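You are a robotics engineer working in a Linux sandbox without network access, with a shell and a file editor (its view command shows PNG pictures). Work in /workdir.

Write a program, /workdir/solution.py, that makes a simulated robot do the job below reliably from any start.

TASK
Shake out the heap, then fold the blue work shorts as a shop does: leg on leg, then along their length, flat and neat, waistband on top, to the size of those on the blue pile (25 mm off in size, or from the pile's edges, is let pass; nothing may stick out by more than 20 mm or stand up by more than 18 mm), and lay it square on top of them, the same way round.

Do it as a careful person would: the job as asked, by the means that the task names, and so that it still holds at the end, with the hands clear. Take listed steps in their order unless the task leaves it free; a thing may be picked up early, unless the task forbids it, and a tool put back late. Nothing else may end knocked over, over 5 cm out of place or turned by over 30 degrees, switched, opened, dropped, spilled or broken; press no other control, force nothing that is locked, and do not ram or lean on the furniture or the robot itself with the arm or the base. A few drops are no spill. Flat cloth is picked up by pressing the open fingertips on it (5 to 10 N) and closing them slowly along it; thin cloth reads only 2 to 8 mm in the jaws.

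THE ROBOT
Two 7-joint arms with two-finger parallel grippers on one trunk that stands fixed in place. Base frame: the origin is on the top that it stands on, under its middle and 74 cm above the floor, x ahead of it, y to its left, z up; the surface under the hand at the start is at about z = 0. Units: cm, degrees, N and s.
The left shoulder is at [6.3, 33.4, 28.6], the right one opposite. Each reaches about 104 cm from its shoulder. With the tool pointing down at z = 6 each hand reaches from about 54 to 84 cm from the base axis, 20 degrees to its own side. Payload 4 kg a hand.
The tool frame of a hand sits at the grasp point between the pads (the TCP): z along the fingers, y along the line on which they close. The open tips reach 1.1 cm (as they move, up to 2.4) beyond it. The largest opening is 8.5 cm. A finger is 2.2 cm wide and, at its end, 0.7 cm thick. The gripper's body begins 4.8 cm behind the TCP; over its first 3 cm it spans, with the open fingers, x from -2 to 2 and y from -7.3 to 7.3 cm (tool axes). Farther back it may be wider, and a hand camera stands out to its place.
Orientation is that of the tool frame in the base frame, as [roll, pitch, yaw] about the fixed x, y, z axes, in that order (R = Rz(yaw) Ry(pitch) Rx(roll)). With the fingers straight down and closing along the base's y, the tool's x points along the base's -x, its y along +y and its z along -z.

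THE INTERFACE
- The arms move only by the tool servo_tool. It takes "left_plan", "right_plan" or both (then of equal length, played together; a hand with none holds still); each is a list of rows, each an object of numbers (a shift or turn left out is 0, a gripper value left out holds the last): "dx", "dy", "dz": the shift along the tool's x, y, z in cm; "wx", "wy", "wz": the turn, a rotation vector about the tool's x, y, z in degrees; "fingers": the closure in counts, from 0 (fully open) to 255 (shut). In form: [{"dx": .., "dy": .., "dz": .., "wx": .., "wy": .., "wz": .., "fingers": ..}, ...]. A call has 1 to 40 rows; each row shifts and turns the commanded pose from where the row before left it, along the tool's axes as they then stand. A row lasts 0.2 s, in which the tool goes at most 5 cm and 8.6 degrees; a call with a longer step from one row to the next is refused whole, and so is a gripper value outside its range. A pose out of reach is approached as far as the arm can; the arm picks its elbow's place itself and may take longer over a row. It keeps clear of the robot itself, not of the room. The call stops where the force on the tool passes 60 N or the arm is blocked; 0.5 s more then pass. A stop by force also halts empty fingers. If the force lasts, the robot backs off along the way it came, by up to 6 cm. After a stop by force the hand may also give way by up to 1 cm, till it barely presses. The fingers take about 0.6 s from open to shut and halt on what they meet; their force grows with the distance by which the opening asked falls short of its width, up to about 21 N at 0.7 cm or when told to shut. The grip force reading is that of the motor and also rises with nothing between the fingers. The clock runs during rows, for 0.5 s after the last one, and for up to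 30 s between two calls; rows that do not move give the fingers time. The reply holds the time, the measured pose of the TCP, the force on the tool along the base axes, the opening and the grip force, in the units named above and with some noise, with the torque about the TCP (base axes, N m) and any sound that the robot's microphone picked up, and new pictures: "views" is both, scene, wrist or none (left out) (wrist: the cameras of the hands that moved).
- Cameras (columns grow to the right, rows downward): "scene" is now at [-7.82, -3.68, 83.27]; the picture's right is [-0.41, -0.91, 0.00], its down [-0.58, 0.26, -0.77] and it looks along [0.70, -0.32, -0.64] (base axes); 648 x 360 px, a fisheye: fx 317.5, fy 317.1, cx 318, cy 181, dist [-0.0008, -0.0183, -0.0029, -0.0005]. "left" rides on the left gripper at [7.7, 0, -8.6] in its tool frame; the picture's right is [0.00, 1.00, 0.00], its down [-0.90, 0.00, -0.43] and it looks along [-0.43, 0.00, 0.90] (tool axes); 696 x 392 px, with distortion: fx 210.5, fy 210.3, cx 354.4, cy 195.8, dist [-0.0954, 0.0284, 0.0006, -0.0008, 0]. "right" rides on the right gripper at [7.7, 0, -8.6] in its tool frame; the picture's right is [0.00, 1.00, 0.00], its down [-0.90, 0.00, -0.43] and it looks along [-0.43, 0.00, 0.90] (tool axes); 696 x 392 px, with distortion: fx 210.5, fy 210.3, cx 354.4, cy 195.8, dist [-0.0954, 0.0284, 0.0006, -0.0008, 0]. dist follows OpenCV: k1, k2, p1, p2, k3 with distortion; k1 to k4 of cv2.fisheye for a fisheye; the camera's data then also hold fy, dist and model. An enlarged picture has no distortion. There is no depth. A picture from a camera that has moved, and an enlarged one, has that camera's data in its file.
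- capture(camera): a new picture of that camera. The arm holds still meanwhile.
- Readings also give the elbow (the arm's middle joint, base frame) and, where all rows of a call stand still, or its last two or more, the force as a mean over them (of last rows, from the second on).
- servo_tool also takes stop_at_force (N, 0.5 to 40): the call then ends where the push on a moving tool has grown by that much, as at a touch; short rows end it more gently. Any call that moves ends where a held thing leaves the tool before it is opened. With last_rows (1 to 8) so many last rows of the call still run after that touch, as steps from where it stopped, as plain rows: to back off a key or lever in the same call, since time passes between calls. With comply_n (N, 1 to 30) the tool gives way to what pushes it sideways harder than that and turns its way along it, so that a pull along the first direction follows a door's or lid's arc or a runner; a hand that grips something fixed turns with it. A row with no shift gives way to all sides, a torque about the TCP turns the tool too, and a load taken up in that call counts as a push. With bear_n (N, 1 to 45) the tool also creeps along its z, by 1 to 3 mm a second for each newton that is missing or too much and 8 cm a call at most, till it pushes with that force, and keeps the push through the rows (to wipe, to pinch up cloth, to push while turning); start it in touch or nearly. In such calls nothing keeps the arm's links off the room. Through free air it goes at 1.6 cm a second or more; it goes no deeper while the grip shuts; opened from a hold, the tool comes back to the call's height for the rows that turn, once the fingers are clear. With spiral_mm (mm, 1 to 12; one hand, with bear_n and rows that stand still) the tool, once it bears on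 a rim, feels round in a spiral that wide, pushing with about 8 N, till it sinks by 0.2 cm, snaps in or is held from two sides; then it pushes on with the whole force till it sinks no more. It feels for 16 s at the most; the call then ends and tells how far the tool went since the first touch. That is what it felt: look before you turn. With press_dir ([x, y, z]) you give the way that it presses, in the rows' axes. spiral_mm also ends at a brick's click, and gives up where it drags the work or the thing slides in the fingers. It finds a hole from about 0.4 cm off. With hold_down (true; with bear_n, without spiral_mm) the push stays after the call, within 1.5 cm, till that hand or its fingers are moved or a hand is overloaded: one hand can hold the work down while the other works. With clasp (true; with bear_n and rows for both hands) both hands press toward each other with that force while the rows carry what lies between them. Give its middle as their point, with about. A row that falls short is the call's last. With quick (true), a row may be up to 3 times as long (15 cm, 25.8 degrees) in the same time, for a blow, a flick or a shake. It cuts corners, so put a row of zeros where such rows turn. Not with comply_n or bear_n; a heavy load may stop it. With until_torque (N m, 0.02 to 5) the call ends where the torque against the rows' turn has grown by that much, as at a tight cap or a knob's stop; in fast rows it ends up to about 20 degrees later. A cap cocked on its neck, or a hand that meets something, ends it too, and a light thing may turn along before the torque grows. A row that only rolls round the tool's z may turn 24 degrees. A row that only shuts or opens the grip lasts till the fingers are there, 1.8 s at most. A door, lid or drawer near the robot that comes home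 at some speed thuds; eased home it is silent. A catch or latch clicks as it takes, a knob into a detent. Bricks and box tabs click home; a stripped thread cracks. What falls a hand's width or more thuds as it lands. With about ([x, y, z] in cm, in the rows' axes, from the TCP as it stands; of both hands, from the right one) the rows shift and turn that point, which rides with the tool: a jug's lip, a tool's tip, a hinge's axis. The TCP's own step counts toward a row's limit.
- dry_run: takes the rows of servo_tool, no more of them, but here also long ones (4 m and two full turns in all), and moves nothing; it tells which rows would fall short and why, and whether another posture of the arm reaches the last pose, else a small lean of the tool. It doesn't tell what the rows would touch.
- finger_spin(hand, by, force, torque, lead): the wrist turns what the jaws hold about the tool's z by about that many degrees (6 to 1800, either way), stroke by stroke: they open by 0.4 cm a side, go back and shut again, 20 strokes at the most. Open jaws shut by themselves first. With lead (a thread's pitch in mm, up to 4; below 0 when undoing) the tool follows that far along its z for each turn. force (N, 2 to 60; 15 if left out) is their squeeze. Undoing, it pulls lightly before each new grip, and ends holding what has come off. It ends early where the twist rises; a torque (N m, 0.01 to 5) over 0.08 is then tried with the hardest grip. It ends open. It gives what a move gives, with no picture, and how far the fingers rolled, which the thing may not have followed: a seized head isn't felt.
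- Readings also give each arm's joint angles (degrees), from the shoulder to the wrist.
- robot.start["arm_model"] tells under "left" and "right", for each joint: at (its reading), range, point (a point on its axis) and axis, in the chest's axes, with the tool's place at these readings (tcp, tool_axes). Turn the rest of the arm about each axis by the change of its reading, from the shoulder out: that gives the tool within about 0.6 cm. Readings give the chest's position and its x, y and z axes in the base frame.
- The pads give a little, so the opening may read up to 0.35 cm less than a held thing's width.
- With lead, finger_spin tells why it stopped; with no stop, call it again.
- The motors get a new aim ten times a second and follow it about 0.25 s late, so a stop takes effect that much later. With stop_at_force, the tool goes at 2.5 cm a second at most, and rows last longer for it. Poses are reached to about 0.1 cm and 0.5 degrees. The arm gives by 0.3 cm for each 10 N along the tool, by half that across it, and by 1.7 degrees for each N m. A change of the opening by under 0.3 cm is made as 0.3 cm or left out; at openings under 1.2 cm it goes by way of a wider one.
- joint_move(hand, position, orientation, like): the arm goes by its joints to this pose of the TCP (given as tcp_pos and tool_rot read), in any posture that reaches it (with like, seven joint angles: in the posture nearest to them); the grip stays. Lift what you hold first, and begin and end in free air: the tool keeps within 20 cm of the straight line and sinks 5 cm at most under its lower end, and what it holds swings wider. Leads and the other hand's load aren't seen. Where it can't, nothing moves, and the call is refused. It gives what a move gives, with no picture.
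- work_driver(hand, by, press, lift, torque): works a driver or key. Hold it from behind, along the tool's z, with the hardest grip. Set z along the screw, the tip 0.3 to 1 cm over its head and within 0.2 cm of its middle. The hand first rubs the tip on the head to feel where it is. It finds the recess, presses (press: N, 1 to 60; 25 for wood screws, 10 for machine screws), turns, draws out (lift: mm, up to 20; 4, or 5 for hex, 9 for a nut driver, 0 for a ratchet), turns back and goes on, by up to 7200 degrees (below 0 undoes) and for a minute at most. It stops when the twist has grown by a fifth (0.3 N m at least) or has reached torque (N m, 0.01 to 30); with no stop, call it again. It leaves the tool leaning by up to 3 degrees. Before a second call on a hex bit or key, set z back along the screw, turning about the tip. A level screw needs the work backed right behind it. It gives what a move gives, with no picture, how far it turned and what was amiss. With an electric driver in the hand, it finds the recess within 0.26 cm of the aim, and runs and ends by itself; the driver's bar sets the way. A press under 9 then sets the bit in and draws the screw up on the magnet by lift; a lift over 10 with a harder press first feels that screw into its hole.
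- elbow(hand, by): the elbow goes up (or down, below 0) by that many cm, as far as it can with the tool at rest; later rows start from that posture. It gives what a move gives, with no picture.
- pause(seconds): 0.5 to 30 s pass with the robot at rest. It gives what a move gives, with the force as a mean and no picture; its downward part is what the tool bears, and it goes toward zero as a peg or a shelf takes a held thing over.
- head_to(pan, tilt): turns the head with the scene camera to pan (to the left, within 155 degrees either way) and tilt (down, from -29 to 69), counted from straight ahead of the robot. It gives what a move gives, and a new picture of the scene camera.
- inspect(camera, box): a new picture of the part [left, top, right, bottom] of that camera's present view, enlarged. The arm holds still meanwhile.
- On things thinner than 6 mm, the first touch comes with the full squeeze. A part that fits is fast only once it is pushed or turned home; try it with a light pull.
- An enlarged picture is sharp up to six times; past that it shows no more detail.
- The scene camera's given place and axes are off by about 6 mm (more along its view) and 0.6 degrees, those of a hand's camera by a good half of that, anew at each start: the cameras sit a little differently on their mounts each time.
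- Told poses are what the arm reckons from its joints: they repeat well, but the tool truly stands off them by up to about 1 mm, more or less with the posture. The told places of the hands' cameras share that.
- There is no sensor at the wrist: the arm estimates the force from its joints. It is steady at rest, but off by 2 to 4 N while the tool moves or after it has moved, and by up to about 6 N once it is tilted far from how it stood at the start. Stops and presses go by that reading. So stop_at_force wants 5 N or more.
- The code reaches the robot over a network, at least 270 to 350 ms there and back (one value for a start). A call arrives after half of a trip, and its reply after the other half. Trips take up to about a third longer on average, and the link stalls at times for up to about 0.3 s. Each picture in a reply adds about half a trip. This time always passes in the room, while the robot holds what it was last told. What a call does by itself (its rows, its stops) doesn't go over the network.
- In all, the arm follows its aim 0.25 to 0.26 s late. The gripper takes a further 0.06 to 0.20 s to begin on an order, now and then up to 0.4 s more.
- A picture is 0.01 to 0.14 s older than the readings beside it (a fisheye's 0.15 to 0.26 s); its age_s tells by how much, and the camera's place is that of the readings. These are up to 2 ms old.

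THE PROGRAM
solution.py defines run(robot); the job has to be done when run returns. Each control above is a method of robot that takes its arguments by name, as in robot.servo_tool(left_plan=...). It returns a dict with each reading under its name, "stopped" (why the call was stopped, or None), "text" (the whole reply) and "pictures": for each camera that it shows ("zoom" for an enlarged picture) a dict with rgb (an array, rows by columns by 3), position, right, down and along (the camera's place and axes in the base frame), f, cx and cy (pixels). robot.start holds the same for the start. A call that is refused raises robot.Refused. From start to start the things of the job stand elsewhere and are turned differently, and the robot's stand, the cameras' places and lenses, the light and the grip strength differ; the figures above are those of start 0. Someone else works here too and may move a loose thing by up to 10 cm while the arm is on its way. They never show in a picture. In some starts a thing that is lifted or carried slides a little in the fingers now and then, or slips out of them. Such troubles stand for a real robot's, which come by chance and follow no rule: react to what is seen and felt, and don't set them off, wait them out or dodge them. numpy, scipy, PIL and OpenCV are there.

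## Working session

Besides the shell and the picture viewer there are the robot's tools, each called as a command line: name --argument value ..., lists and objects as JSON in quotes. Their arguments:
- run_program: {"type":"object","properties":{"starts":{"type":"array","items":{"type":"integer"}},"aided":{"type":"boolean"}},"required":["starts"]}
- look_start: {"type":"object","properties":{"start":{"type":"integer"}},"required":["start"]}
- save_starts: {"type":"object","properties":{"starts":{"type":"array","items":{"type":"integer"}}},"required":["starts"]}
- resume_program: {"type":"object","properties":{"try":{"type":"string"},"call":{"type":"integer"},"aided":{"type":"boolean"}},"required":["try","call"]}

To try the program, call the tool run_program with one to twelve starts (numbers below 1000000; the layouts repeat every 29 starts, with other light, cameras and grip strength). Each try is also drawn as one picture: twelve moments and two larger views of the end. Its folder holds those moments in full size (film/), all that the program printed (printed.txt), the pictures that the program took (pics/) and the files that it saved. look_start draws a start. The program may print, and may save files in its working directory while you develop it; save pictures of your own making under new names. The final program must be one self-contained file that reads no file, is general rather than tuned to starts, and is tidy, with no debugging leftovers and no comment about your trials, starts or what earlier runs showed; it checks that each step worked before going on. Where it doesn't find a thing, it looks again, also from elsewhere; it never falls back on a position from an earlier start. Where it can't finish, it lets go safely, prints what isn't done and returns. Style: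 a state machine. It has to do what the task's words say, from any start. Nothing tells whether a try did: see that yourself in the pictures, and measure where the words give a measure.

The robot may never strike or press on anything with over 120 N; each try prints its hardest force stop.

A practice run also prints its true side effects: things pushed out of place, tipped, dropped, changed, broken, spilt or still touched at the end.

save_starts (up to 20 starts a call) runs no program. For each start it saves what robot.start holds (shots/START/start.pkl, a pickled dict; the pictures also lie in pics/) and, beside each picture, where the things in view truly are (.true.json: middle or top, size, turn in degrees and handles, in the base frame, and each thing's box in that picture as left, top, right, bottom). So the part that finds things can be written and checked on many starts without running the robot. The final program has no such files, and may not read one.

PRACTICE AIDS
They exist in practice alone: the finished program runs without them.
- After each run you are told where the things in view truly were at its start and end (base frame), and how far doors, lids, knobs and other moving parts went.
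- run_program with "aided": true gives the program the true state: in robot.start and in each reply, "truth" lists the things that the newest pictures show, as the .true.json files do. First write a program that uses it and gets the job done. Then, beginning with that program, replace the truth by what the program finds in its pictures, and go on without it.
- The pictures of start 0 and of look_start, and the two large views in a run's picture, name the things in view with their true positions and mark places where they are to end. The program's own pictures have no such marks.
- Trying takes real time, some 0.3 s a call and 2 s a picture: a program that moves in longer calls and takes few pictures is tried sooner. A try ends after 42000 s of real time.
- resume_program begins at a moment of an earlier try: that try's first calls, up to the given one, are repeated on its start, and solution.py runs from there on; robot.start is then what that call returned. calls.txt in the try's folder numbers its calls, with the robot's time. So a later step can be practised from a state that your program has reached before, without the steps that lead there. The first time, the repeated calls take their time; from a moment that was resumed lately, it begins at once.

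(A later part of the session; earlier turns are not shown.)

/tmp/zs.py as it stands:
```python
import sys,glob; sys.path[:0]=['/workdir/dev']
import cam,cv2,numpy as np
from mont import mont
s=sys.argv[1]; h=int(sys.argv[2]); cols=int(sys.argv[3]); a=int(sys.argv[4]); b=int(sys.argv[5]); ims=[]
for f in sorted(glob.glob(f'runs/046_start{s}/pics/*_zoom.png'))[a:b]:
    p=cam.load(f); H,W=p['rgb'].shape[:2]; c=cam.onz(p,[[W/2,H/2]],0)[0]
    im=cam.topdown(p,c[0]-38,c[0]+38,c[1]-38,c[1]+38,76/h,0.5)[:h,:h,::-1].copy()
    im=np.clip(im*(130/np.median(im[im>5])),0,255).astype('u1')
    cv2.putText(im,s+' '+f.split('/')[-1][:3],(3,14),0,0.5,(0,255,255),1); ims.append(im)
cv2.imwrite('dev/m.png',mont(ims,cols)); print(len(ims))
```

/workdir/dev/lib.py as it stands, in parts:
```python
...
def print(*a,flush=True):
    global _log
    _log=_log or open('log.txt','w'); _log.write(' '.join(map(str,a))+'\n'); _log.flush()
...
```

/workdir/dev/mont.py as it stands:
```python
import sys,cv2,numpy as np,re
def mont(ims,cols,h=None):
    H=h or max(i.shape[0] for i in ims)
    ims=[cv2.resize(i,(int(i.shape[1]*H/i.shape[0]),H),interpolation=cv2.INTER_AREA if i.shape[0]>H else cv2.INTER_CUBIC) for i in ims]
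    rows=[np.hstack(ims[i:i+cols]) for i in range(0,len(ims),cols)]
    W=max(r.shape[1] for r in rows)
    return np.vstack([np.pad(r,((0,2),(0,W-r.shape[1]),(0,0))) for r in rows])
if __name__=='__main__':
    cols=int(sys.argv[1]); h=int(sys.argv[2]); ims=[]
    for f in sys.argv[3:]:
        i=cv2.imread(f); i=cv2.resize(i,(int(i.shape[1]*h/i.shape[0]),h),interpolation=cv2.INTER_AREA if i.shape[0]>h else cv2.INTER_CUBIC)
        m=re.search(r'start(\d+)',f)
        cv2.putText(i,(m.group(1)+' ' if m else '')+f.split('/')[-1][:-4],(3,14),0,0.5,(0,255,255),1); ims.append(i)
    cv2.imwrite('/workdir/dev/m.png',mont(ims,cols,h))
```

```bash
cd /workdir; grep -n "^class \|^    def \|^def " solution.py | sed -n 60,220p; sed -n '/^class Job/,$p' solution.py | head -420
```

```text
467:    def grippers(self):
476:    def fingers(self, hand):
482:    def rows(self, hand, poses, fingers):
498:    def play(self, paths, fingers=None, **options):
506:    def route(self, stations, step):
529:    def move(self, *stations, step=9.0, fingers=None):
551:    def swing(self, start, goal):
564:    def rest_pose(self, hand):
567:    def unwind(self, hand, pose):
578:    def home(self, hands=HANDS):
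583:    def twisted(self, hand):
589:    def raise_elbows(self):
596:    def lift(self, z, hands=HANDS):
600:    def withdraw(self, hands=HANDS, fingers=None):
607:    def let_go(self, hands=HANDS, opening=5.0):
610:    def reach(self, low, openings):
620:    def pinch(self, grips, over=0.0, force=7):
632:    def work_fingers(self, grips, shares, force):
638:    def both_hold(self, least, most=(2, 2)):
642:    def grasp(self, grips, least, most=(2, 2), over=0.0, force=8):
658:    def pat(self, hand, poses, opening):
665:    def shake(self, hands=HANDS, stroke=8):
670:    def check_stop(self, reply):
677:    def check_clear(self, hands):
682:    def check_hold(self, hands=HANDS):
688:class Grip:
691:    def __init__(self, place, yaw, opening, rest=0.0):
694:    def tips(self):
698:def roll(hand, place, yaw):
703:def choose_yaws(grips, later=None):
712:    def cost(yaws):
728:class Hold:
731:    def __init__(self, arms, span, yaw=None):
737:    def station(self, middle, z, make=aloft):
741:    def carry(self, places, z):
753:    def stretch(self, least, most, z):
763:    def lay(self, end, way, path, over=0.0, step=7.0):
774:    def release(self, sweep, opening):
785:class View:
791:    def __init__(self, picture, tone, z, dark_rods, white_rods=()):
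804:    def light_at(self, points):
807:    def cloth_at(self, points):
810:    def seam(self, line, normals, offsets):
825:class Eye:
830:    def __init__(self, robot, arms):
835:    def aim(self, pan):
838:    def enlarged(self, camera, wide, points):
846:    def calibrate(self):
863:    def survey(self):
872:    def head_view(self, picture, z):
875:    def view(self, z=0.5):
880:    def around(self, points, margin, z=0.5):
885:    def from_hand(self, point, z):
900:    def search(self, find, z):
910:    def pieces(self, mask, least):
914:    def pile_in(self, view):
924:    def note_pile(self, pile):
933:    def find_pile(self):
943:    def look_at_pile(self):
953:    def pile_moved(self, view):
962:    def free(self, points, margin):
967:    def within_reach(self, grip):
971:    def shorts_in(self, view):
977:    def shorts(self, view):
984:    def shorts_uncut(self, view):
989:    def hanging_length(self, view, hand):
1006:class Spot:
1009:    def __init__(self, origin, angle, cost=0.0):
1013:    def at(self, u, v):
1016:    def local(self, points):
1020:def between(corners):
1026:def front(points, along):
1031:def tail_grip(mask, way, keen, light=False):
1045:class Band:
1052:    def __init__(self, view, mask, ignored, angle):
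1080:def waist_corners(mask, spot):
1091:def band_seam(view, spot):
1100:def gap_at(view, spot, u, v):
1112:def leg_ends(view, spot):
1131:def lean_table(z):
1140:def lean_needed(hand, points, z, yaw):
1149:def effort(hand, points, z=1, yaw=None):
1158:def efforts(places, z=1, yaw=None, caution=1.5):
1170:def abreast(at, u, span):
1174:def endwise(at, v, waist_hand):
1179:def best_spots(cost, angles):
1188:def turning(a, b):
1193:class Plan:
1196:    def __init__(self, eye):
1214:    def tight(self, points, margin):
1217:    def overhang(self, points, margin):
1220:    def near_pile(self, points, margin):
1223:    def tail_cost(self, holder, at, angle):
1235:    def pair_cost(self, marks, at, angle):
1246:    def pair_for(self, marks):
1252:    def open_cost(self, waist_hand, at, angle):
1262:    def halved_cost(self, waist_hand, at, angle):
1316:class Job:
1319:    def __init__(self, robot):
1328:    def time_for(self, seconds):
1331:    def look_round(self):
1346:    def take_heap(self):
1369:    def held_by(self, hand):
1375:    def over_tail(self, u, z):
1378:    def shake_out(self):
1396:    def take_tail(self):
1424:    def held_by_both(self):
1429:    def lay_pair(self):
1445:    def check_pair(self):
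1476:    def take_apex(self):
1492:    def hang_afresh(self):
1497:    def lay_open(self):
1513:    def check_open(self):
1538:    def check_gap(self, view):
1549:    def close_gap(self):
1560:    def take_middle(self):
1575:    def lay_halved(self):
1589:    def check_halved(self):
1608:    def take_cross_fold(self):
1635:    def lay_on_pile(self):
1652:    def pat_flat(self):
1667:    def check_done(self):
1683:    def take_back(self):
1696:    def single_hold(self):
1715:    def recover(self):
1726:    def give_up(self):
1739:def run(robot):
class Job:
    """The states of the job. Each does one step or checks one, and names the next."""

    def __init__(self, robot):
        self.arms = Arms(robot)
        self.eye = Eye(robot, self.arms)
        self.random = np.random.default_rng(0)
        self.plan = None
        self.done = False
        self.light_tries = 0        # pinches that are to take the top leg alone, off shorts that lie leg on leg
        self.pats = None            # the rounds of patting still to do, once the shorts are over the pile

    def time_for(self, seconds):
        return self.arms.reply["time"] + seconds < TIME_LIMIT

    def look_round(self):
        """Finds the table and the pile, and chooses where to work."""
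        arms, eye = self.arms, self.eye
        arms.home()
        eye.aim(0)
        eye.calibrate()
        arms.withdraw(fingers=0)
        eye.survey()
        eye.find_pile()
        eye.look_at_pile()
        self.plan = Plan(eye)
        return self.take_heap

    # -------------------------------------------------------- shaking out

    def take_heap(self):
        """Pinches the shorts, however they lie, near one of their ends."""
        arms, eye = self.arms, self.eye
        mask = eye.search(eye.shorts_in, 1.5)
        if mask is None:
            raise Setback("the shorts aren't in sight")
        inner = depth(mask)
        places = GRID[(inner > min(2.2, 0.7 * inner.max())) & (eye.on_wood > 2)]
        if not len(places):
            raise Setback("the shorts lie at the table's edge")
        offsets = places - GRID[mask].mean(0)
        merit = np.hypot(*offsets.T) + 0.27 * offsets @ heading(self.random.uniform(0, 360))
        if self.light_tries:
            merit = 2 * offsets @ heading(self.plan.halved.angle + self.random.uniform(25, 50))
        merit -= 10 * short_of(value_at(eye.off_pile, places), 4.5)
        costs = {hand: effort(hand, places) - merit for hand in HANDS}
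        hand = min(HANDS, key=lambda hand: costs[hand].min() + 0.02 * dist(places.mean(0), shoulder(hand)[:2]))
        place = places[costs[hand].argmin()]
        opening = LIGHT_PINCH if self.light_tries else 8.0
        self.light_tries = max(self.light_tries - 1, 0)
        arms.pinch({hand: Grip(place, bearing(place - shoulder(hand)[:2]), opening)}, over=0.3)
        return self.held_by(hand)

    def held_by(self, hand):
        """Starts a round of shaking out from one hand."""
        self.arms.check_hold([hand])
        self.holder, self.tails, self.misses, self.light_tries, self.pats = hand, 0, 0, 0, None
        return self.shake_out

    def over_tail(self, u, z):
        return {self.holder: aloft(self.holder, self.plan.tail[self.holder].at(u, 0), z, self.tail_yaw)}

    def shake_out(self):
        """Shakes the shorts from one hand, and sees how far down they hang."""
        arms, eye, holder = self.arms, self.eye, self.holder
        if not self.time_for(0):
            return self.give_up
        spot, other = self.plan.tail[holder], OTHER[holder]
        self.tail_yaw = bearing(spot.origin - shoulder(holder)[:2]) + SIDE[holder] * self.random.uniform(0, 60)
        arms.move(arms.lift(22), {**arms.lift(40, [holder]), other: arms.rest_pose(other)},
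                  self.over_tail(0, 79), step=8)
        arms.shake([holder], 10)
        arms.check_hold([holder])
        view = eye.view(PILE_TOP)
        if eye.pile_moved(view):
            self.plan = Plan(eye)
            return self.shake_out
        self.length = eye.hanging_length(view, holder)
        return self.take_tail

    def take_tail(self):
        """Trails the shorts over the table, and pinches their lowest corner with the other hand."""
        arms, eye, holder = self.arms, self.eye, self.holder
        picker, spot = OTHER[holder], self.plan.tail[holder]
        length = self.length + min(((66 if self.tails else 59) - self.length) / 2, 5) - 4 * (self.misses % 3)
        arms.move(*[self.over_tail(u, length + z) for u, z in TRAIL_PATH], step=6)
        if arms.twisted(holder):
            arms.unwind(holder, arms.poses[holder])
        arms.check_hold([holder])
        view = eye.around([spot.at(6, 0), spot.at(24, 0)], 22)
        mask = eye.shorts_in(view)
        if mask is not None:
            light = self.length < 46 and self.tails > 0 and self.misses % 2 == 0
            grips = choose_yaws({picker: tail_grip(mask, -spot.way, 2.5, light)})
            if eye.within_reach(grips[picker]):
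                arms.pinch(grips)
        if not arms.holds(picker):
            self.misses += 1
            return self.shake_out
        self.tails, self.misses = self.tails + 1, 0
        if self.length > 51 or self.tails > 2:
            self.keeper = None
            return self.held_by_both()
        arms.move(arms.lift(12, [picker]))
        arms.let_go([holder])
        self.holder = picker
        return self.shake_out

    def held_by_both(self):
        """Starts the tries at spreading the shorts with a new pair of grips."""
        self.pair_spot, self.spans, self.shifted, self.widest = self.plan.pair, list(PAIR_SPANS), False, 0
        return self.lay_pair

    def lay_pair(self):
        """Shakes and spreads the shorts by two far corners. These are both hems once the waistband lands last."""
        arms, spot, span = self.arms, self.pair_spot, self.spans[0]
        if not self.time_for(0):
            return self.give_up
        hold, back = Hold(arms, 26, yaw=-90), PAIR_PATH[0][0]
        start = spot.at(-back, 0)
        hold.carry(abreast(spot.at, short_of(start[0], 38) - back, span), 60)
        arms.shake(stroke=10)
        hold.middle = start
        hold.stretch(np.clip(self.widest - 3, 32, span), span + 2, 54)
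        self.widest = max(self.widest, hold.span)
        arms.shake()
        hold.lay(spot.origin, spot.way, PAIR_PATH)
        return self.check_pair

    def check_pair(self):
        """Looks for the waistband where the cloth landed last."""
        arms, eye, spot = self.arms, self.eye, self.pair_spot
        view = eye.around([spot.at(-24, 14), spot.at(-24, -14)], 24)
        near_hands = spot.local(GRID)[..., 0] > -10
        band = Band(view, eye.shorts_uncut(view), eye.pile_mask | near_hands, spot.angle)
        self.apex = tail_grip(eye.shorts(view), -spot.way, 5)
        found = band.length > 19 and abs(wrap(band.angle - spot.angle)) < 30
        if band.whole:
            marks = spot.local(np.linspace(*band.corners.values(), 5))
            marks = np.r_[marks, marks[[0, -1]] + [(4.5, -2), (4.5, 2)]]
        elif found:
            marks = np.c_[np.full(5, spot.local(band.middle)[0]), np.linspace(-19, 19, 5)]
        else:
            marks = spot.local([self.apex.place])
        free = eye.free(spot.at(*marks.T), 0.6) if len(marks) > 1 else eye.within_reach(self.apex)
        if band.whole and free:
            arms.let_go()
            self.corners, self.open_lays, self.regrips = band.corners, 0, 0
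            return self.lay_open
        if not free and not self.shifted and (len(marks) > 1 or self.keeper is None):
            if len(marks) == 1 and value_at(eye.off_pile, self.apex.place) < 4:
                marks = np.r_[marks, marks + 9 * unit(spot.local(eye.pile[0]) - marks[0])]
            self.pair_spot, self.shifted = self.plan.pair_for(marks), True
            return self.lay_pair
        if found and len(self.spans) > 1:
            self.spans.pop(0)
            self.pair_spot = self.plan.pair_for(marks - (3, 0))
            return self.lay_pair
        return self.take_apex if self.keeper is None else self.hang_afresh

    def take_apex(self):
        """One hand gives up its corner for the one that landed farthest behind."""
        arms, place = self.arms, self.apex.place
        aside = self.widest > 45 and abs(self.pair_spot.local(place)[1]) > 5
        hands = sorted(HANDS, key=lambda hand: dist(place, arms.xy(hand)) if aside else hand != self.holder)
        able = [hand for hand in hands if dist(place, arms.xy(OTHER[hand])) > 22
                and efforts({hand: place[None], OTHER[hand]: arms.xy(OTHER[hand])[None]}) < 10]
        if not able or not self.eye.within_reach(self.apex):
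            self.keeper = OTHER[self.holder]
            return self.hang_afresh
        self.keeper = OTHER[able[0]]
        arms.let_go(able[:1])
        arms.pinch(choose_yaws({able[0]: self.apex}))
        arms.check_hold()
        return self.held_by_both()

    def hang_afresh(self):
        """The shorts are twisted between the hands; they untwist when they hang from one."""
        self.arms.let_go([OTHER[self.keeper]])
        return self.held_by(self.keeper)

    def lay_open(self):
        """Shakes the shorts out by the corners of the waistband and lays them open."""
        arms, spot, (middle, angle, width) = self.arms, self.plan.open, between(self.corners)
        self.open_lays += 1
        grips = {hand: Grip(placed((2.3, SIDE[hand] * (width / 2 - 1.9)), middle, angle), angle + 90, 4.6)
                 for hand in HANDS}
        arms.pinch(choose_yaws(grips, abreast(spot.at, 2, 31)))
        arms.check_hold()
        hold = Hold(arms, arms.span() + np.clip(WAIST - width - 0.6, 0, 1.5))
        hold.carry(abreast(spot.at, OPEN_PATH[0][0] - 1, 31), 53)
        arms.shake(stroke=7)
        hold.lay(spot.at(1, 0), -spot.way, OPEN_PATH)
        hold.release(-1.5 * spot.way, 4.0)
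        arms.withdraw()
        return self.check_open

    def check_open(self):
        """The waistband must lie straight, and both legs drawn out to their length."""
        eye, spot = self.eye, self.plan.open
        view = eye.around([spot.at(u, v) for u in (8, 38) for v in (-14, 14)], 16)
        mask = eye.shorts_uncut(view)
        band = Band(view, mask, eye.pile_mask, spot.angle)
        self.corners = band.corners if band.whole else waist_corners(mask, spot)
        if self.corners is None:
            raise Setback("the waistband isn't where it was laid")
        middle, angle, width = between(self.corners)
        edge = front(local(GRID[mask], middle, angle), np.arange(-3, 3.1, 0.5))
        self.lying = Spot(placed((edge, 0), middle, angle), angle)
        middle, ends = leg_ends(view, self.lying) or (0, [0, 0])
        leeway = 0.5 * (self.open_lays - 1)
        straight = band.length > 20 and abs(width - WAIST) < 2.8 + leeway
        if straight and min(ends) > LENGTH - 3.1 - leeway and np.ptp(ends) < 2.3 + leeway:
            self.slack = np.clip(LENGTH - 1.2 - np.mean(ends), 0, 1.2)
            self.hem, self.strokes = (min(np.mean(ends), min(ends) + 0.5) - 3.1, middle), 0
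            return self.check_gap(view)
        if self.open_lays > 3:
            raise Setback("the shorts won't lie straight")
        return self.lay_open

    # -------------------------------------------------------- folding

    def check_gap(self, view):
        """The legs must lie so close that one open hand takes both."""
        u, v = self.hem
        v, self.gap = gap_at(view, self.lying, u, v)
        self.hem = u, v
        if self.gap < 4.3 or self.strokes > 1:
            return self.take_middle
        rows = [(row, *gap_at(view, self.lying, row, v)) for row in np.arange(u, 29, -0.5)]
        self.stroke = min(rows, key=lambda row: abs(row[2] - 6.0))
        return self.close_gap

    def close_gap(self):
        """Strokes the legs towards each other."""
        arms, lying, (u, v, gap) = self.arms, self.lying, self.stroke
        hand = OTHER[self.plan.waist_hand]
        self.strokes += 1
        stroke = Grip(lying.at(u, v), lying.angle, 8.5, rest=max(2.5, 9.2 - gap))
        arms.pinch(choose_yaws({hand: stroke}), force=6)
        arms.withdraw([hand], fingers=closure(stroke.rest + 0.7))
        view = self.eye.around([lying.at(36, 0)], 20)
        return self.check_gap(view)

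    def take_middle(self):
        """Pinches the middle of the waistband with one hand, and both legs' inner hems with the other."""
        lying, waist_hand, (u, v) = self.lying, self.plan.waist_hand, self.hem
        more = 0.9 * (self.regrips % 2) + 0.4 * (self.regrips // 2)
        grips = {waist_hand: Grip(lying.at(3.8 + more, 0), lying.angle, 5.0 + more),
                 OTHER[waist_hand]: Grip(lying.at(u - more, v), lying.angle,
                                         np.clip(self.gap + 5.2 + more, 5.5, 8.5))}
        if self.arms.grasp(choose_yaws(grips, endwise(self.plan.halved.at, 0, waist_hand)), TWO_HEMS):
            self.regrips = 0
            return self.lay_halved
        self.regrips += 1
        if self.regrips > 3:
            raise Setback("one hand can't get hold of both legs")
        return self.take_middle if self.regrips % 2 else self.check_open

    def lay_halved(self):
        """Hangs the shorts by their middle line, so that leg meets leg, and lays them flat."""
        arms, spot = self.arms, self.plan.halved
        hold = Hold(arms, arms.span() + 0.7 + self.slack)
        hold.carry(endwise(spot.at, HALVED_PATH[0][0] - 10, self.plan.waist_hand), 38)
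        arms.shake(stroke=7)
        if not arms.both_hold(TWO_HEMS):
            raise Setback("a leg slipped out of the fingers")
        way = heading(spot.angle - 90)
        hold.lay(spot.at(LENGTH / 2, 2), way, HALVED_PATH)
        hold.release(4.5 * way, 3.5)
        arms.withdraw()
        return self.check_halved

    def check_halved(self):
        """The outline must be that of one leg, with the waistband square across its end."""
        eye, spot = self.eye, self.plan.halved
        view = eye.around(placed(HALVED, spot.origin, spot.angle), 9)
        mask = eye.shorts(view)
        guesses = [np.r_[spot.at(u, v), spot.angle + turn]
                   for u, v, turn in itertools.product((-3, 0, 3), (-4, -1, 2), (-6, 0, 6))]
        misfit, origin, angle = fit_outline(HALVED, mask, view.covered | eye.pile_mask, guesses)
        points = local(GRID[mask], origin, angle)
        corner = front(points, np.arange(3, 16, 0.5)), front(points[:, ::-1], np.arange(3, 26, 0.5))
        self.lying, self.points = Spot(placed(corner, origin, angle), angle), points - corner
        plain, *seam = band_seam(view, self.lying)
        neat = misfit < 0.135 and spot.local(origin)[1] < 4 and plain > 0.03 and np.ptp(seam) < 2.6
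        if misfit > 0.25 or not neat and self.time_for(FULL_ROUND):
            self.light_tries = 2
            raise Setback("leg doesn't lie on leg")
        eye.look_at_pile()
        return self.take_cross_fold

    def take_cross_fold(self):
        """Pinches both ends of the cross fold, which slants so that the folded shorts get the pile's width."""
        lying, points = self.lying, self.points
        line = points[abs(points[:, 0] - CROSS_FOLD) < 1.2, 1]
        right, left = np.percentile(line, (0.5, 99.5))
        outward, hem = points @ (0.3, 1), HALVED[4]
        if self.eye.free(lying.at(*hem), 1):
            hem = points[outward > np.percentile(outward, 99.8)].mean(0)
        slant = np.clip((FOLDED_WIDTH + 0.9 - hem[1]) / (2 * max(hem[0] - CROSS_FOLD, 8)), 0, 0.1)
        inset, opening, least, most = FOLD_PINCHES[self.regrips]
        half = max((left - right) / 2 - inset - max(left - right - LEG_WIDTH, 0), 8.4)
        ends = {hand: (left + right) / 2 + SIDE[hand] * half for hand in HANDS}
        marks = {hand: (CROSS_FOLD + slant * (v - 24), v) for hand, v in ends.items()}
        centre, angle = self.eye.pile
        angle += np.degrees(slant) / 2      # the fold and the waistband share the slant
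        self.goal = Spot(placed(ON_PILE, centre, angle), angle - 90)
        self.places = {hand: self.goal.at(u + 1.1 - opening / 2, v) for hand, (u, v) in marks.items()}
        grips = {hand: Grip(lying.at(*mark), lying.angle + 90 - np.degrees(slant), opening)
                 for hand, mark in marks.items()}
        if self.arms.grasp(choose_yaws(grips, self.places), (least, least), (most, 2), over=0.4, force=9):
            return self.lay_on_pile
        self.regrips += 1
        if self.regrips == len(FOLD_PINCHES):
            self.light_tries = 2
            raise Setback("the hands can't get hold of both legs")
        return self.take_cross_fold

    def lay_on_pile(self):
        """Lifts the shorts by their cross fold and lays them on the pile, waistband on top."""
        arms, places = self.arms, self.places
        hold = Hold(arms, arms.span() + 0.2)
        way = heading(bearing(places["left"] - places["right"]) - 90)
        cramped = any(dist(places[hand] - FOLD_PATH[0][0] * way, shoulder(hand)[:2]) < 13 for hand in HANDS)
        path = SHORT_FOLD_PATH if cramped else FOLD_PATH
        hold.carry({hand: place - path[0][0] * way for hand, place in places.items()}, 37)
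        arms.shake(stroke=5)
        if not arms.both_hold(TWO_LEGS) and self.time_for(FULL_ROUND):
            raise Setback("a leg slipped out of the fingers")
        self.pats = list(PATS)
        hold.lay((places["left"] + places["right"]) / 2, way, path, PILE_TOP)
        hold.release(1.5 * way, 3.5)
        arms.withdraw()
        return self.pat_flat

    def pat_flat(self):
        """Presses the folds and the waistband flat with the fingertips."""
        arms, goal = self.arms, self.goal
        if not self.pats:
            return self.check_done
        places, yaw = goal.at(*np.transpose(self.pats.pop(0))), goal.angle + 90
        efforts_by_hand = np.array([effort(hand, places, 4, yaw) for hand in HANDS])
        main = efforts_by_hand.sum(1).argmin()
        others = efforts_by_hand[main] > efforts_by_hand[1 - main] + 4
        for hand, share in ((HANDS[main], places[~others]), (HANDS[1 - main], places[others])):
            if len(share):
                grip = choose_yaws({hand: Grip(share.mean(0), yaw, 2.5)})[hand]
                arms.pat(hand, [level(hand, place, PILE_TOP + 0.15, grip.yaw) for place in share], grip.opening)
        return self.pat_flat

    def check_done(self):
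        """Nothing may stick out over the pile, and the waistband must lie on top along its edge."""
        eye, (centre, angle) = self.eye, self.eye.pile
        view = eye.from_hand(centre, PILE_TOP + 1)
        mask = eye.pieces(opened(view.cloth, 0.5), 300)
        points = local(GRID[mask[0]], centre, angle) if mask else np.full((1, 2), 99.0)
        low, high = points.min(0), points.max(0)
        plain, *seam = band_seam(view, self.goal)
        inside = np.all(np.r_[-low, high] - np.tile(PILE_SIZE, 2) / 2 < (1.8, 2.2, 2.1, 1.6))
        self.done = inside and plain > 0.03 and 1.8 < min(seam) < 6.4 and np.ptp(seam) < 3
        if self.done:
            return None
        return self.take_back if self.time_for(FULL_ROUND) else self.give_up

    # -------------------------------------------------------- setbacks

    def take_back(self):
        """Takes badly folded shorts off the pile again, by the waistband or else by the cross fold."""
        arms = self.arms
        for mark, opening in (((3, 14), LIGHT_PINCH), ((3, 4), 5), ((20, 8), 5), ((20, 18), 6)):
            place = self.goal.at(*mark)
            hand = min(HANDS, key=lambda hand: effort(hand, place[None]))
            arms.pinch(choose_yaws({hand: Grip(place, self.goal.angle + 90, opening)}), over=PILE_TOP + 0.3)
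            if arms.holds(hand):
                return self.held_by(hand)
            arms.withdraw([hand], fingers=closure(4))
        self.pats = None
        return self.take_heap

    def single_hold(self):
        """Leaves the shorts to one hand at most and clears the other away. Returns the holder or None."""
        arms = self.arms

        def drawback(hand):
            return arms.width(hand) + 0.15 * (hand != arms.latest) + effort(hand, arms.xy(hand)[None], 20)[0] / 30

        holder = min(filter(arms.holds, HANDS), key=drawback, default=None)
        free = [hand for hand in HANDS if hand != holder]
        arms.let_go(free)
        arms.play({hand: [raised(arms.poses[hand], z) for z in (4, 8, 12)] for hand in free})
        if holder is not None and dist(arms.xy(holder), arms.rest_pose(OTHER[holder])[:2]) < 35:
            arms.move(arms.lift(30, [holder]), {holder: aloft(holder, np.array([45, 0]), 45, arms.yaw(holder))})
        arms.home(free)
        if holder is not None and arms.twisted(holder):
            xy = arms.xy(holder)
            arms.unwind(holder, aloft(holder, xy, 40, bearing(xy - shoulder(holder)[:2])))
        return holder

    def recover(self):
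        """Goes on from a hand that still holds the shorts, or else from the heap."""
        if self.plan is None:
            return self.look_round
        holder = self.single_hold()
        if holder is None and self.pats is not None:
            return self.pat_flat
        if not self.time_for(0):
            return self.give_up
        return self.take_heap if holder is None else self.held_by(holder)

    def give_up(self):
        """Lays down what a hand still holds, on bare wood, and clears the hands away."""
        arms = self.arms
        if self.plan is not None and any(arms.holds(hand) for hand in HANDS):
            self.holder = self.single_hold()
            self.tail_yaw = arms.yaw(self.holder)
            arms.move(arms.lift(40, [self.holder]), self.over_tail(0, 70), self.over_tail(14, 35),
                      self.over_tail(14, 10), step=6)
        arms.let_go()
        arms.withdraw()
```

```bash
cd /workdir; cat > /tmp/jm.py <<'E'
import sys
for s in sys.argv[1:]:
    rows=[l.split() for l in open(f'runs/047_start{s}/calls.txt')]
    t=[float(r[1]) for r in rows]; d=[t[0]]+[b-a for a,b in zip(t,t[1:])]
    print('==',s,len(rows),t[-1])
    for i,r in enumerate(rows):
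        if r[3]=='joint_move' and i>2:
            print('  ',' | '.join(f"{rows[j][0]} {rows[j][3][:5]} {d[j]:.1f}" for j in range(max(0,i-9),min(len(rows),i+3))))
E
python3 /tmp/jm.py 145 147 148 150 152 154 157 158 164 165 170 172; sed -i 's/046_start/047_start/' /tmp/zs.py; python3 /tmp/zs.py 158 260 7 0 40; cp dev/m.png dev/m158.png;  python3 /tmp/zs.py 165 260 7 0 40; cp dev/m.png dev/m165.png; python3 /tmp/zs.py 154 260 7 0 50; cp dev/m.png dev/m154.png
```

```text
== 145 91 359.6
== 147 153 546.8
== 148 113 420.0
== 150 99 370.9
== 152 87 339.2
== 154 240 805.6
   147 servo 3.9 | 148 servo 2.7 | 149 servo 2.1 | 150 servo 1.1 | 151 servo 2.9 | 152 servo 3.5 | 153 inspe 0.3 | 154 servo 2.3 | 155 servo 1.0 | 156 joint 8.7 | 157 servo 3.1 | 158 servo 8.8
== 157 172 601.9
   37 servo 2.9 | 38 servo 4.4 | 39 elbow 2.1 | 40 inspe 0.4 | 41 servo 2.8 | 42 servo 3.0 | 43 servo 4.0 | 44 servo 2.3 | 45 servo 1.5 | 46 joint 2.4 | 47 servo 4.4 | 48 servo 4.7
== 158 175 628.7
   28 servo 1.1 | 29 servo 2.8 | 30 servo 3.5 | 31 inspe 0.3 | 32 servo 2.2 | 33 servo 2.9 | 34 servo 8.6 | 35 servo 2.2 | 36 servo 2.2 | 37 joint 2.7 | 38 servo 4.4 | 39 servo 3.9
   35 servo 2.2 | 36 servo 2.2 | 37 joint 2.7 | 38 servo 4.4 | 39 servo 3.9 | 40 captu 0.3 | 41 servo 2.3 | 42 servo 1.8 | 43 servo 2.4 | 44 joint 5.2 | 45 joint 1.7 | 46 captu 0.3
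   36 servo 2.2 | 37 joint 2.7 | 38 servo 4.4 | 39 servo 3.9 | 40 captu 0.3 | 41 servo 2.3 | 42 servo 1.8 | 43 servo 2.4 | 44 joint 5.2 | 45 joint 1.7 | 46 captu 0.3 | 47 servo 4.4
   74 inspe 0.3 | 75 servo 2.8 | 76 servo 5.6 | 77 servo 4.6 | 78 captu 0.3 | 79 elbow 1.8 | 80 servo 1.9 | 81 servo 1.8 | 82 servo 1.9 | 83 joint 5.6 | 84 joint 2.8 | 85 captu 0.4
   75 servo 2.8 | 76 servo 5.6 | 77 servo 4.6 | 78 captu 0.3 | 79 elbow 1.8 | 80 servo 1.9 | 81 servo 1.8 | 82 servo 1.9 | 83 joint 5.6 | 84 joint 2.8 | 85 captu 0.4 | 86 servo 5.6
== 164 182 616.4
   154 servo 6.0 | 155 servo 8.9 | 156 servo 1.3 | 157 elbow 2.2 | 158 servo 3.3 | 159 servo 2.1 | 160 servo 3.6 | 161 servo 2.4 | 162 servo 5.2 | 163 joint 6.8 | 164 servo 3.1 | 165 servo 10.5
== 165 198 694.6
   37 servo 3.1 | 38 servo 3.7 | 39 elbow 2.1 | 40 inspe 0.3 | 41 servo 2.9 | 42 servo 3.0 | 43 servo 4.2 | 44 servo 1.8 | 45 servo 1.7 | 46 joint 2.8 | 47 servo 4.1 | 48 servo 5.0
   68 servo 3.0 | 69 servo 4.4 | 70 elbow 1.9 | 71 inspe 0.3 | 72 servo 2.9 | 73 servo 2.9 | 74 servo 8.9 | 75 servo 2.0 | 76 servo 1.5 | 77 joint 2.9 | 78 servo 4.2 | 79 servo 4.2
== 170 112 399.1
== 172 118 439.0
   61 servo 4.8 | 62 servo 1.6 | 63 servo 5.3 | 64 servo 1.3 | 65 servo 3.3 | 66 servo 4.7 | 67 inspe 0.3 | 68 servo 3.1 | 69 servo 1.1 | 70 joint 10.0 | 71 servo 3.8 | 72 servo 8.4
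19
23
29
```

```bash
cd /workdir; ls runs/047_start158/pics | grep png | tr '\n' ' '; cat > /tmp/sc.py <<'E'
import sys,glob; sys.path[:0]=['/workdir/dev']
import cv2,numpy as np
from mont import mont
s=sys.argv[1]; ims=[]
for f in sorted(glob.glob(f'runs/047_start{s}/pics/*_scene.png')):
    im=cv2.imread(f); im=np.clip(im*(120/np.median(im)),0,255).astype('u1')
    cv2.putText(im,s+' '+f.split('/')[-1][:3],(3,18),0,0.6,(0,255,255),2); ims.append(im)
cv2.imwrite('dev/m.png',mont(ims[int(sys.argv[2]):int(sys.argv[3])],3)); print(len(ims))
E
python3 /tmp/sc.py 158 2 14; sed -n 872,900p solution.py
```

```text
000_left.png 000_right.png 000_scene.png 006_scene.png 008_zoom.png 009_zoom.png 012_zoom.png 013_zoom.png 015_scene.png 016_zoom.png 017_scene.png 024_scene.png 027_zoom.png 042_zoom.png 055_scene.png 063_scene.png 069_scene.png 071_zoom.png 084_zoom.png 098_zoom.png 103_scene.png 111_scene.png 117_scene.png 119_zoom.png 131_zoom.png 146_zoom.png 156_zoom.png 161_zoom.png 166_zoom.png 176_zoom.png 177_zoom.png 213_left.png 214_zoom.png 11
    def head_view(self, picture, z):
        return View(corrected(picture, self.error), self.tone, z, self.arms.grippers(), self.arms.links())

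    def view(self, z=0.5):
        """A new view of the whole table."""
        reply = self.robot.capture(camera="scene")
        return self.head_view(reply["pictures"]["scene"], z)

    def around(self, points, margin, z=0.5):
        """A new, enlarged view of some places."""
        points = np.reshape(points, (-1, 1, 2)) + margin * np.r_[np.eye(2), -np.eye(2)]
        return self.head_view(self.enlarged("scene", self.wide, lifted(points.reshape(-1, 2), 0)), z)

    def from_hand(self, point, z):
        """A view of some cloth from above, by the camera of the nearer hand."""
        arms = self.arms
        hand = min(HANDS, key=lambda hand: dist(point, shoulder(hand)[:2]))
        out = bearing(point - shoulder(hand)[:2])
        pose = min((aloft(hand, point - back * heading(out), 35, out) for back in range(0, 26, 2)),
                   key=lambda pose: dist(pose[:2] + (35 - z) * np.tan(np.radians(pose[4:])), point))
        arms.move(*arms.swing(arms.lift(20, [hand]), {hand: pose}), {hand: pose}, fingers=0)
        wide = self.robot.capture(camera=hand)["pictures"][hand]
        picture = self.enlarged(hand, wide, lifted(point + 25 * heading(np.arange(0, 360, 30)).T, z))
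        tone = float(np.median(plan_blueness(picture, z)[0][dist(GRID, point) < 5]))
        view = View(picture, tone, z, arms.fingers(hand))
        arms.withdraw([hand])
        return view

    def search(self, find, z):
```

View /workdir/dev/m.png

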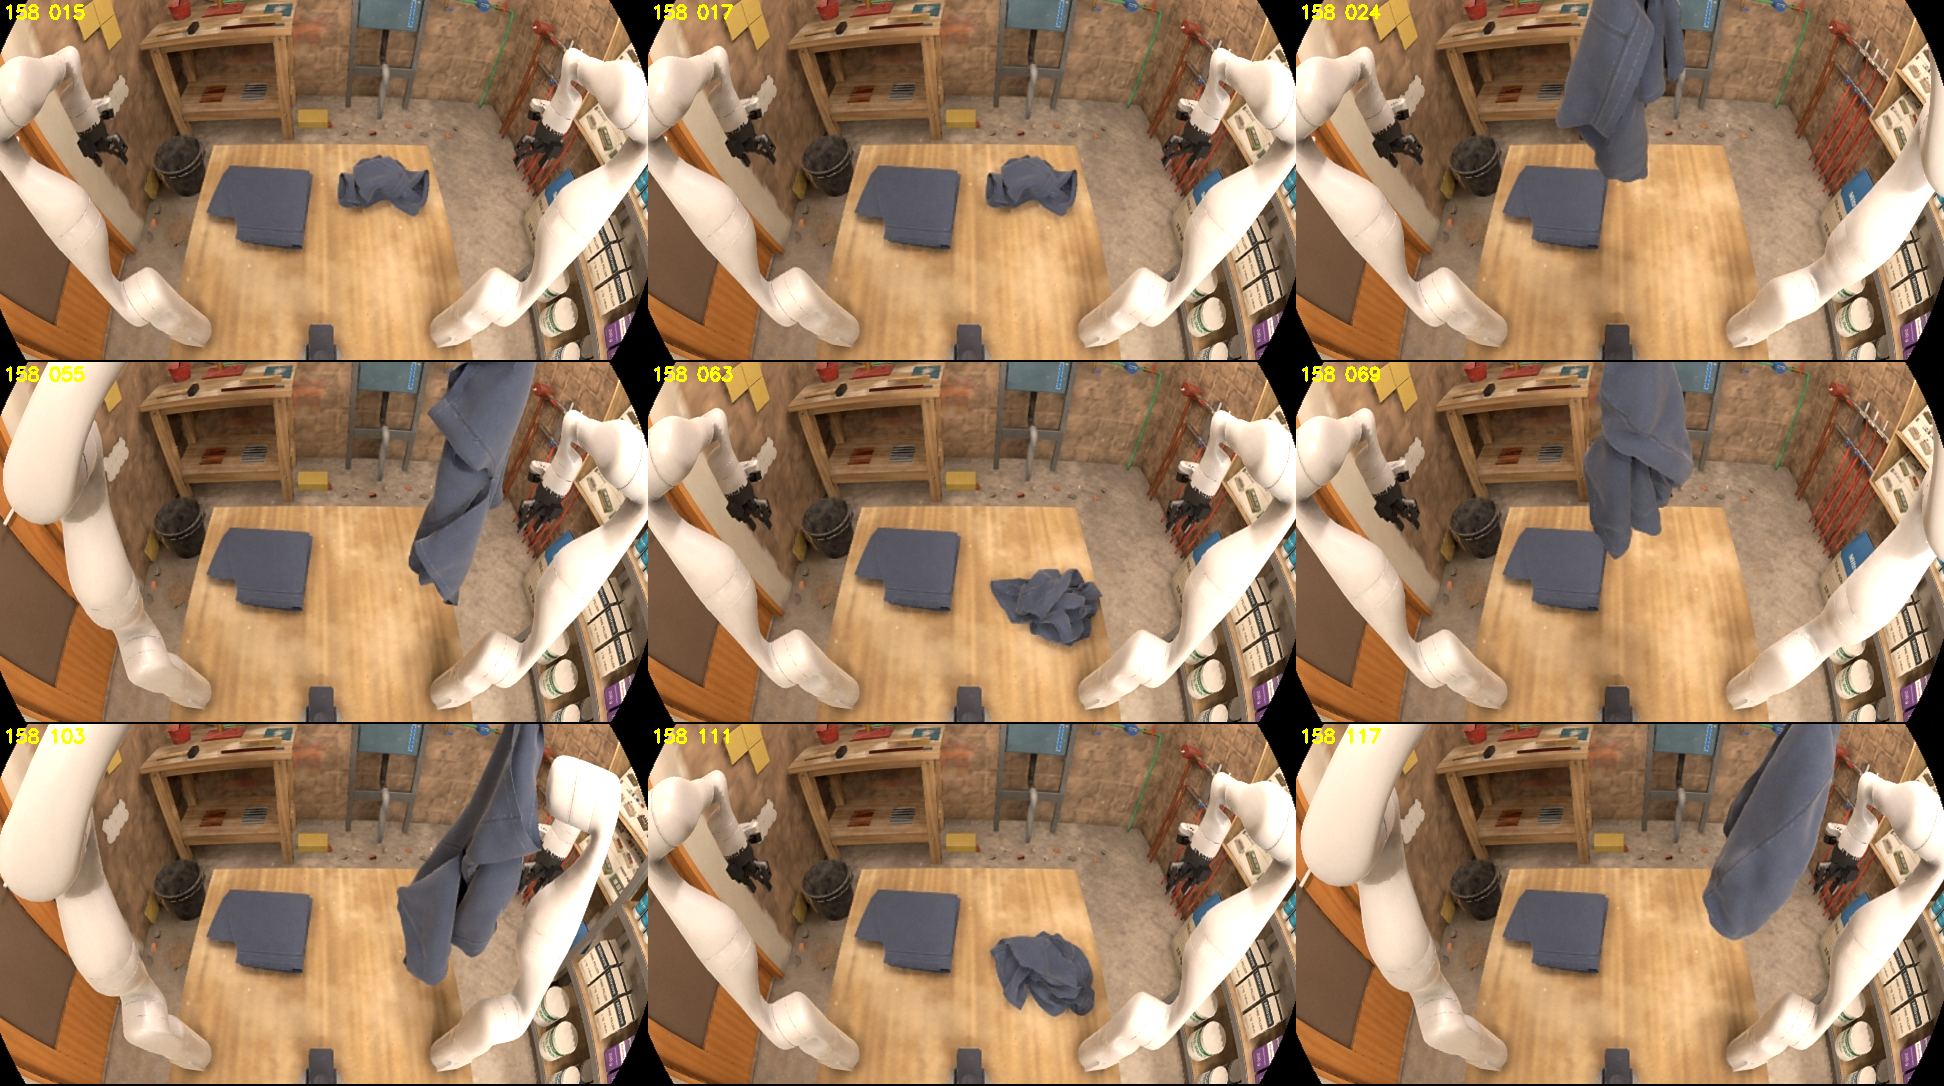

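```bash
cd /workdir; ls runs/047_start154/film; python3 - <<'E'
import cv2
im=cv2.imread('runs/047_start154/film.png'); print(im.shape)
E
```

```text
00_0s.png
01_35s.png
02_69s.png
03_95s.png
04_137s.png
05_201s.png
06_283s.png
07_379s.png
08_505s.png
09_589s.png
10_692s.png
11_806s.png
(1000, 1280, 3)
```

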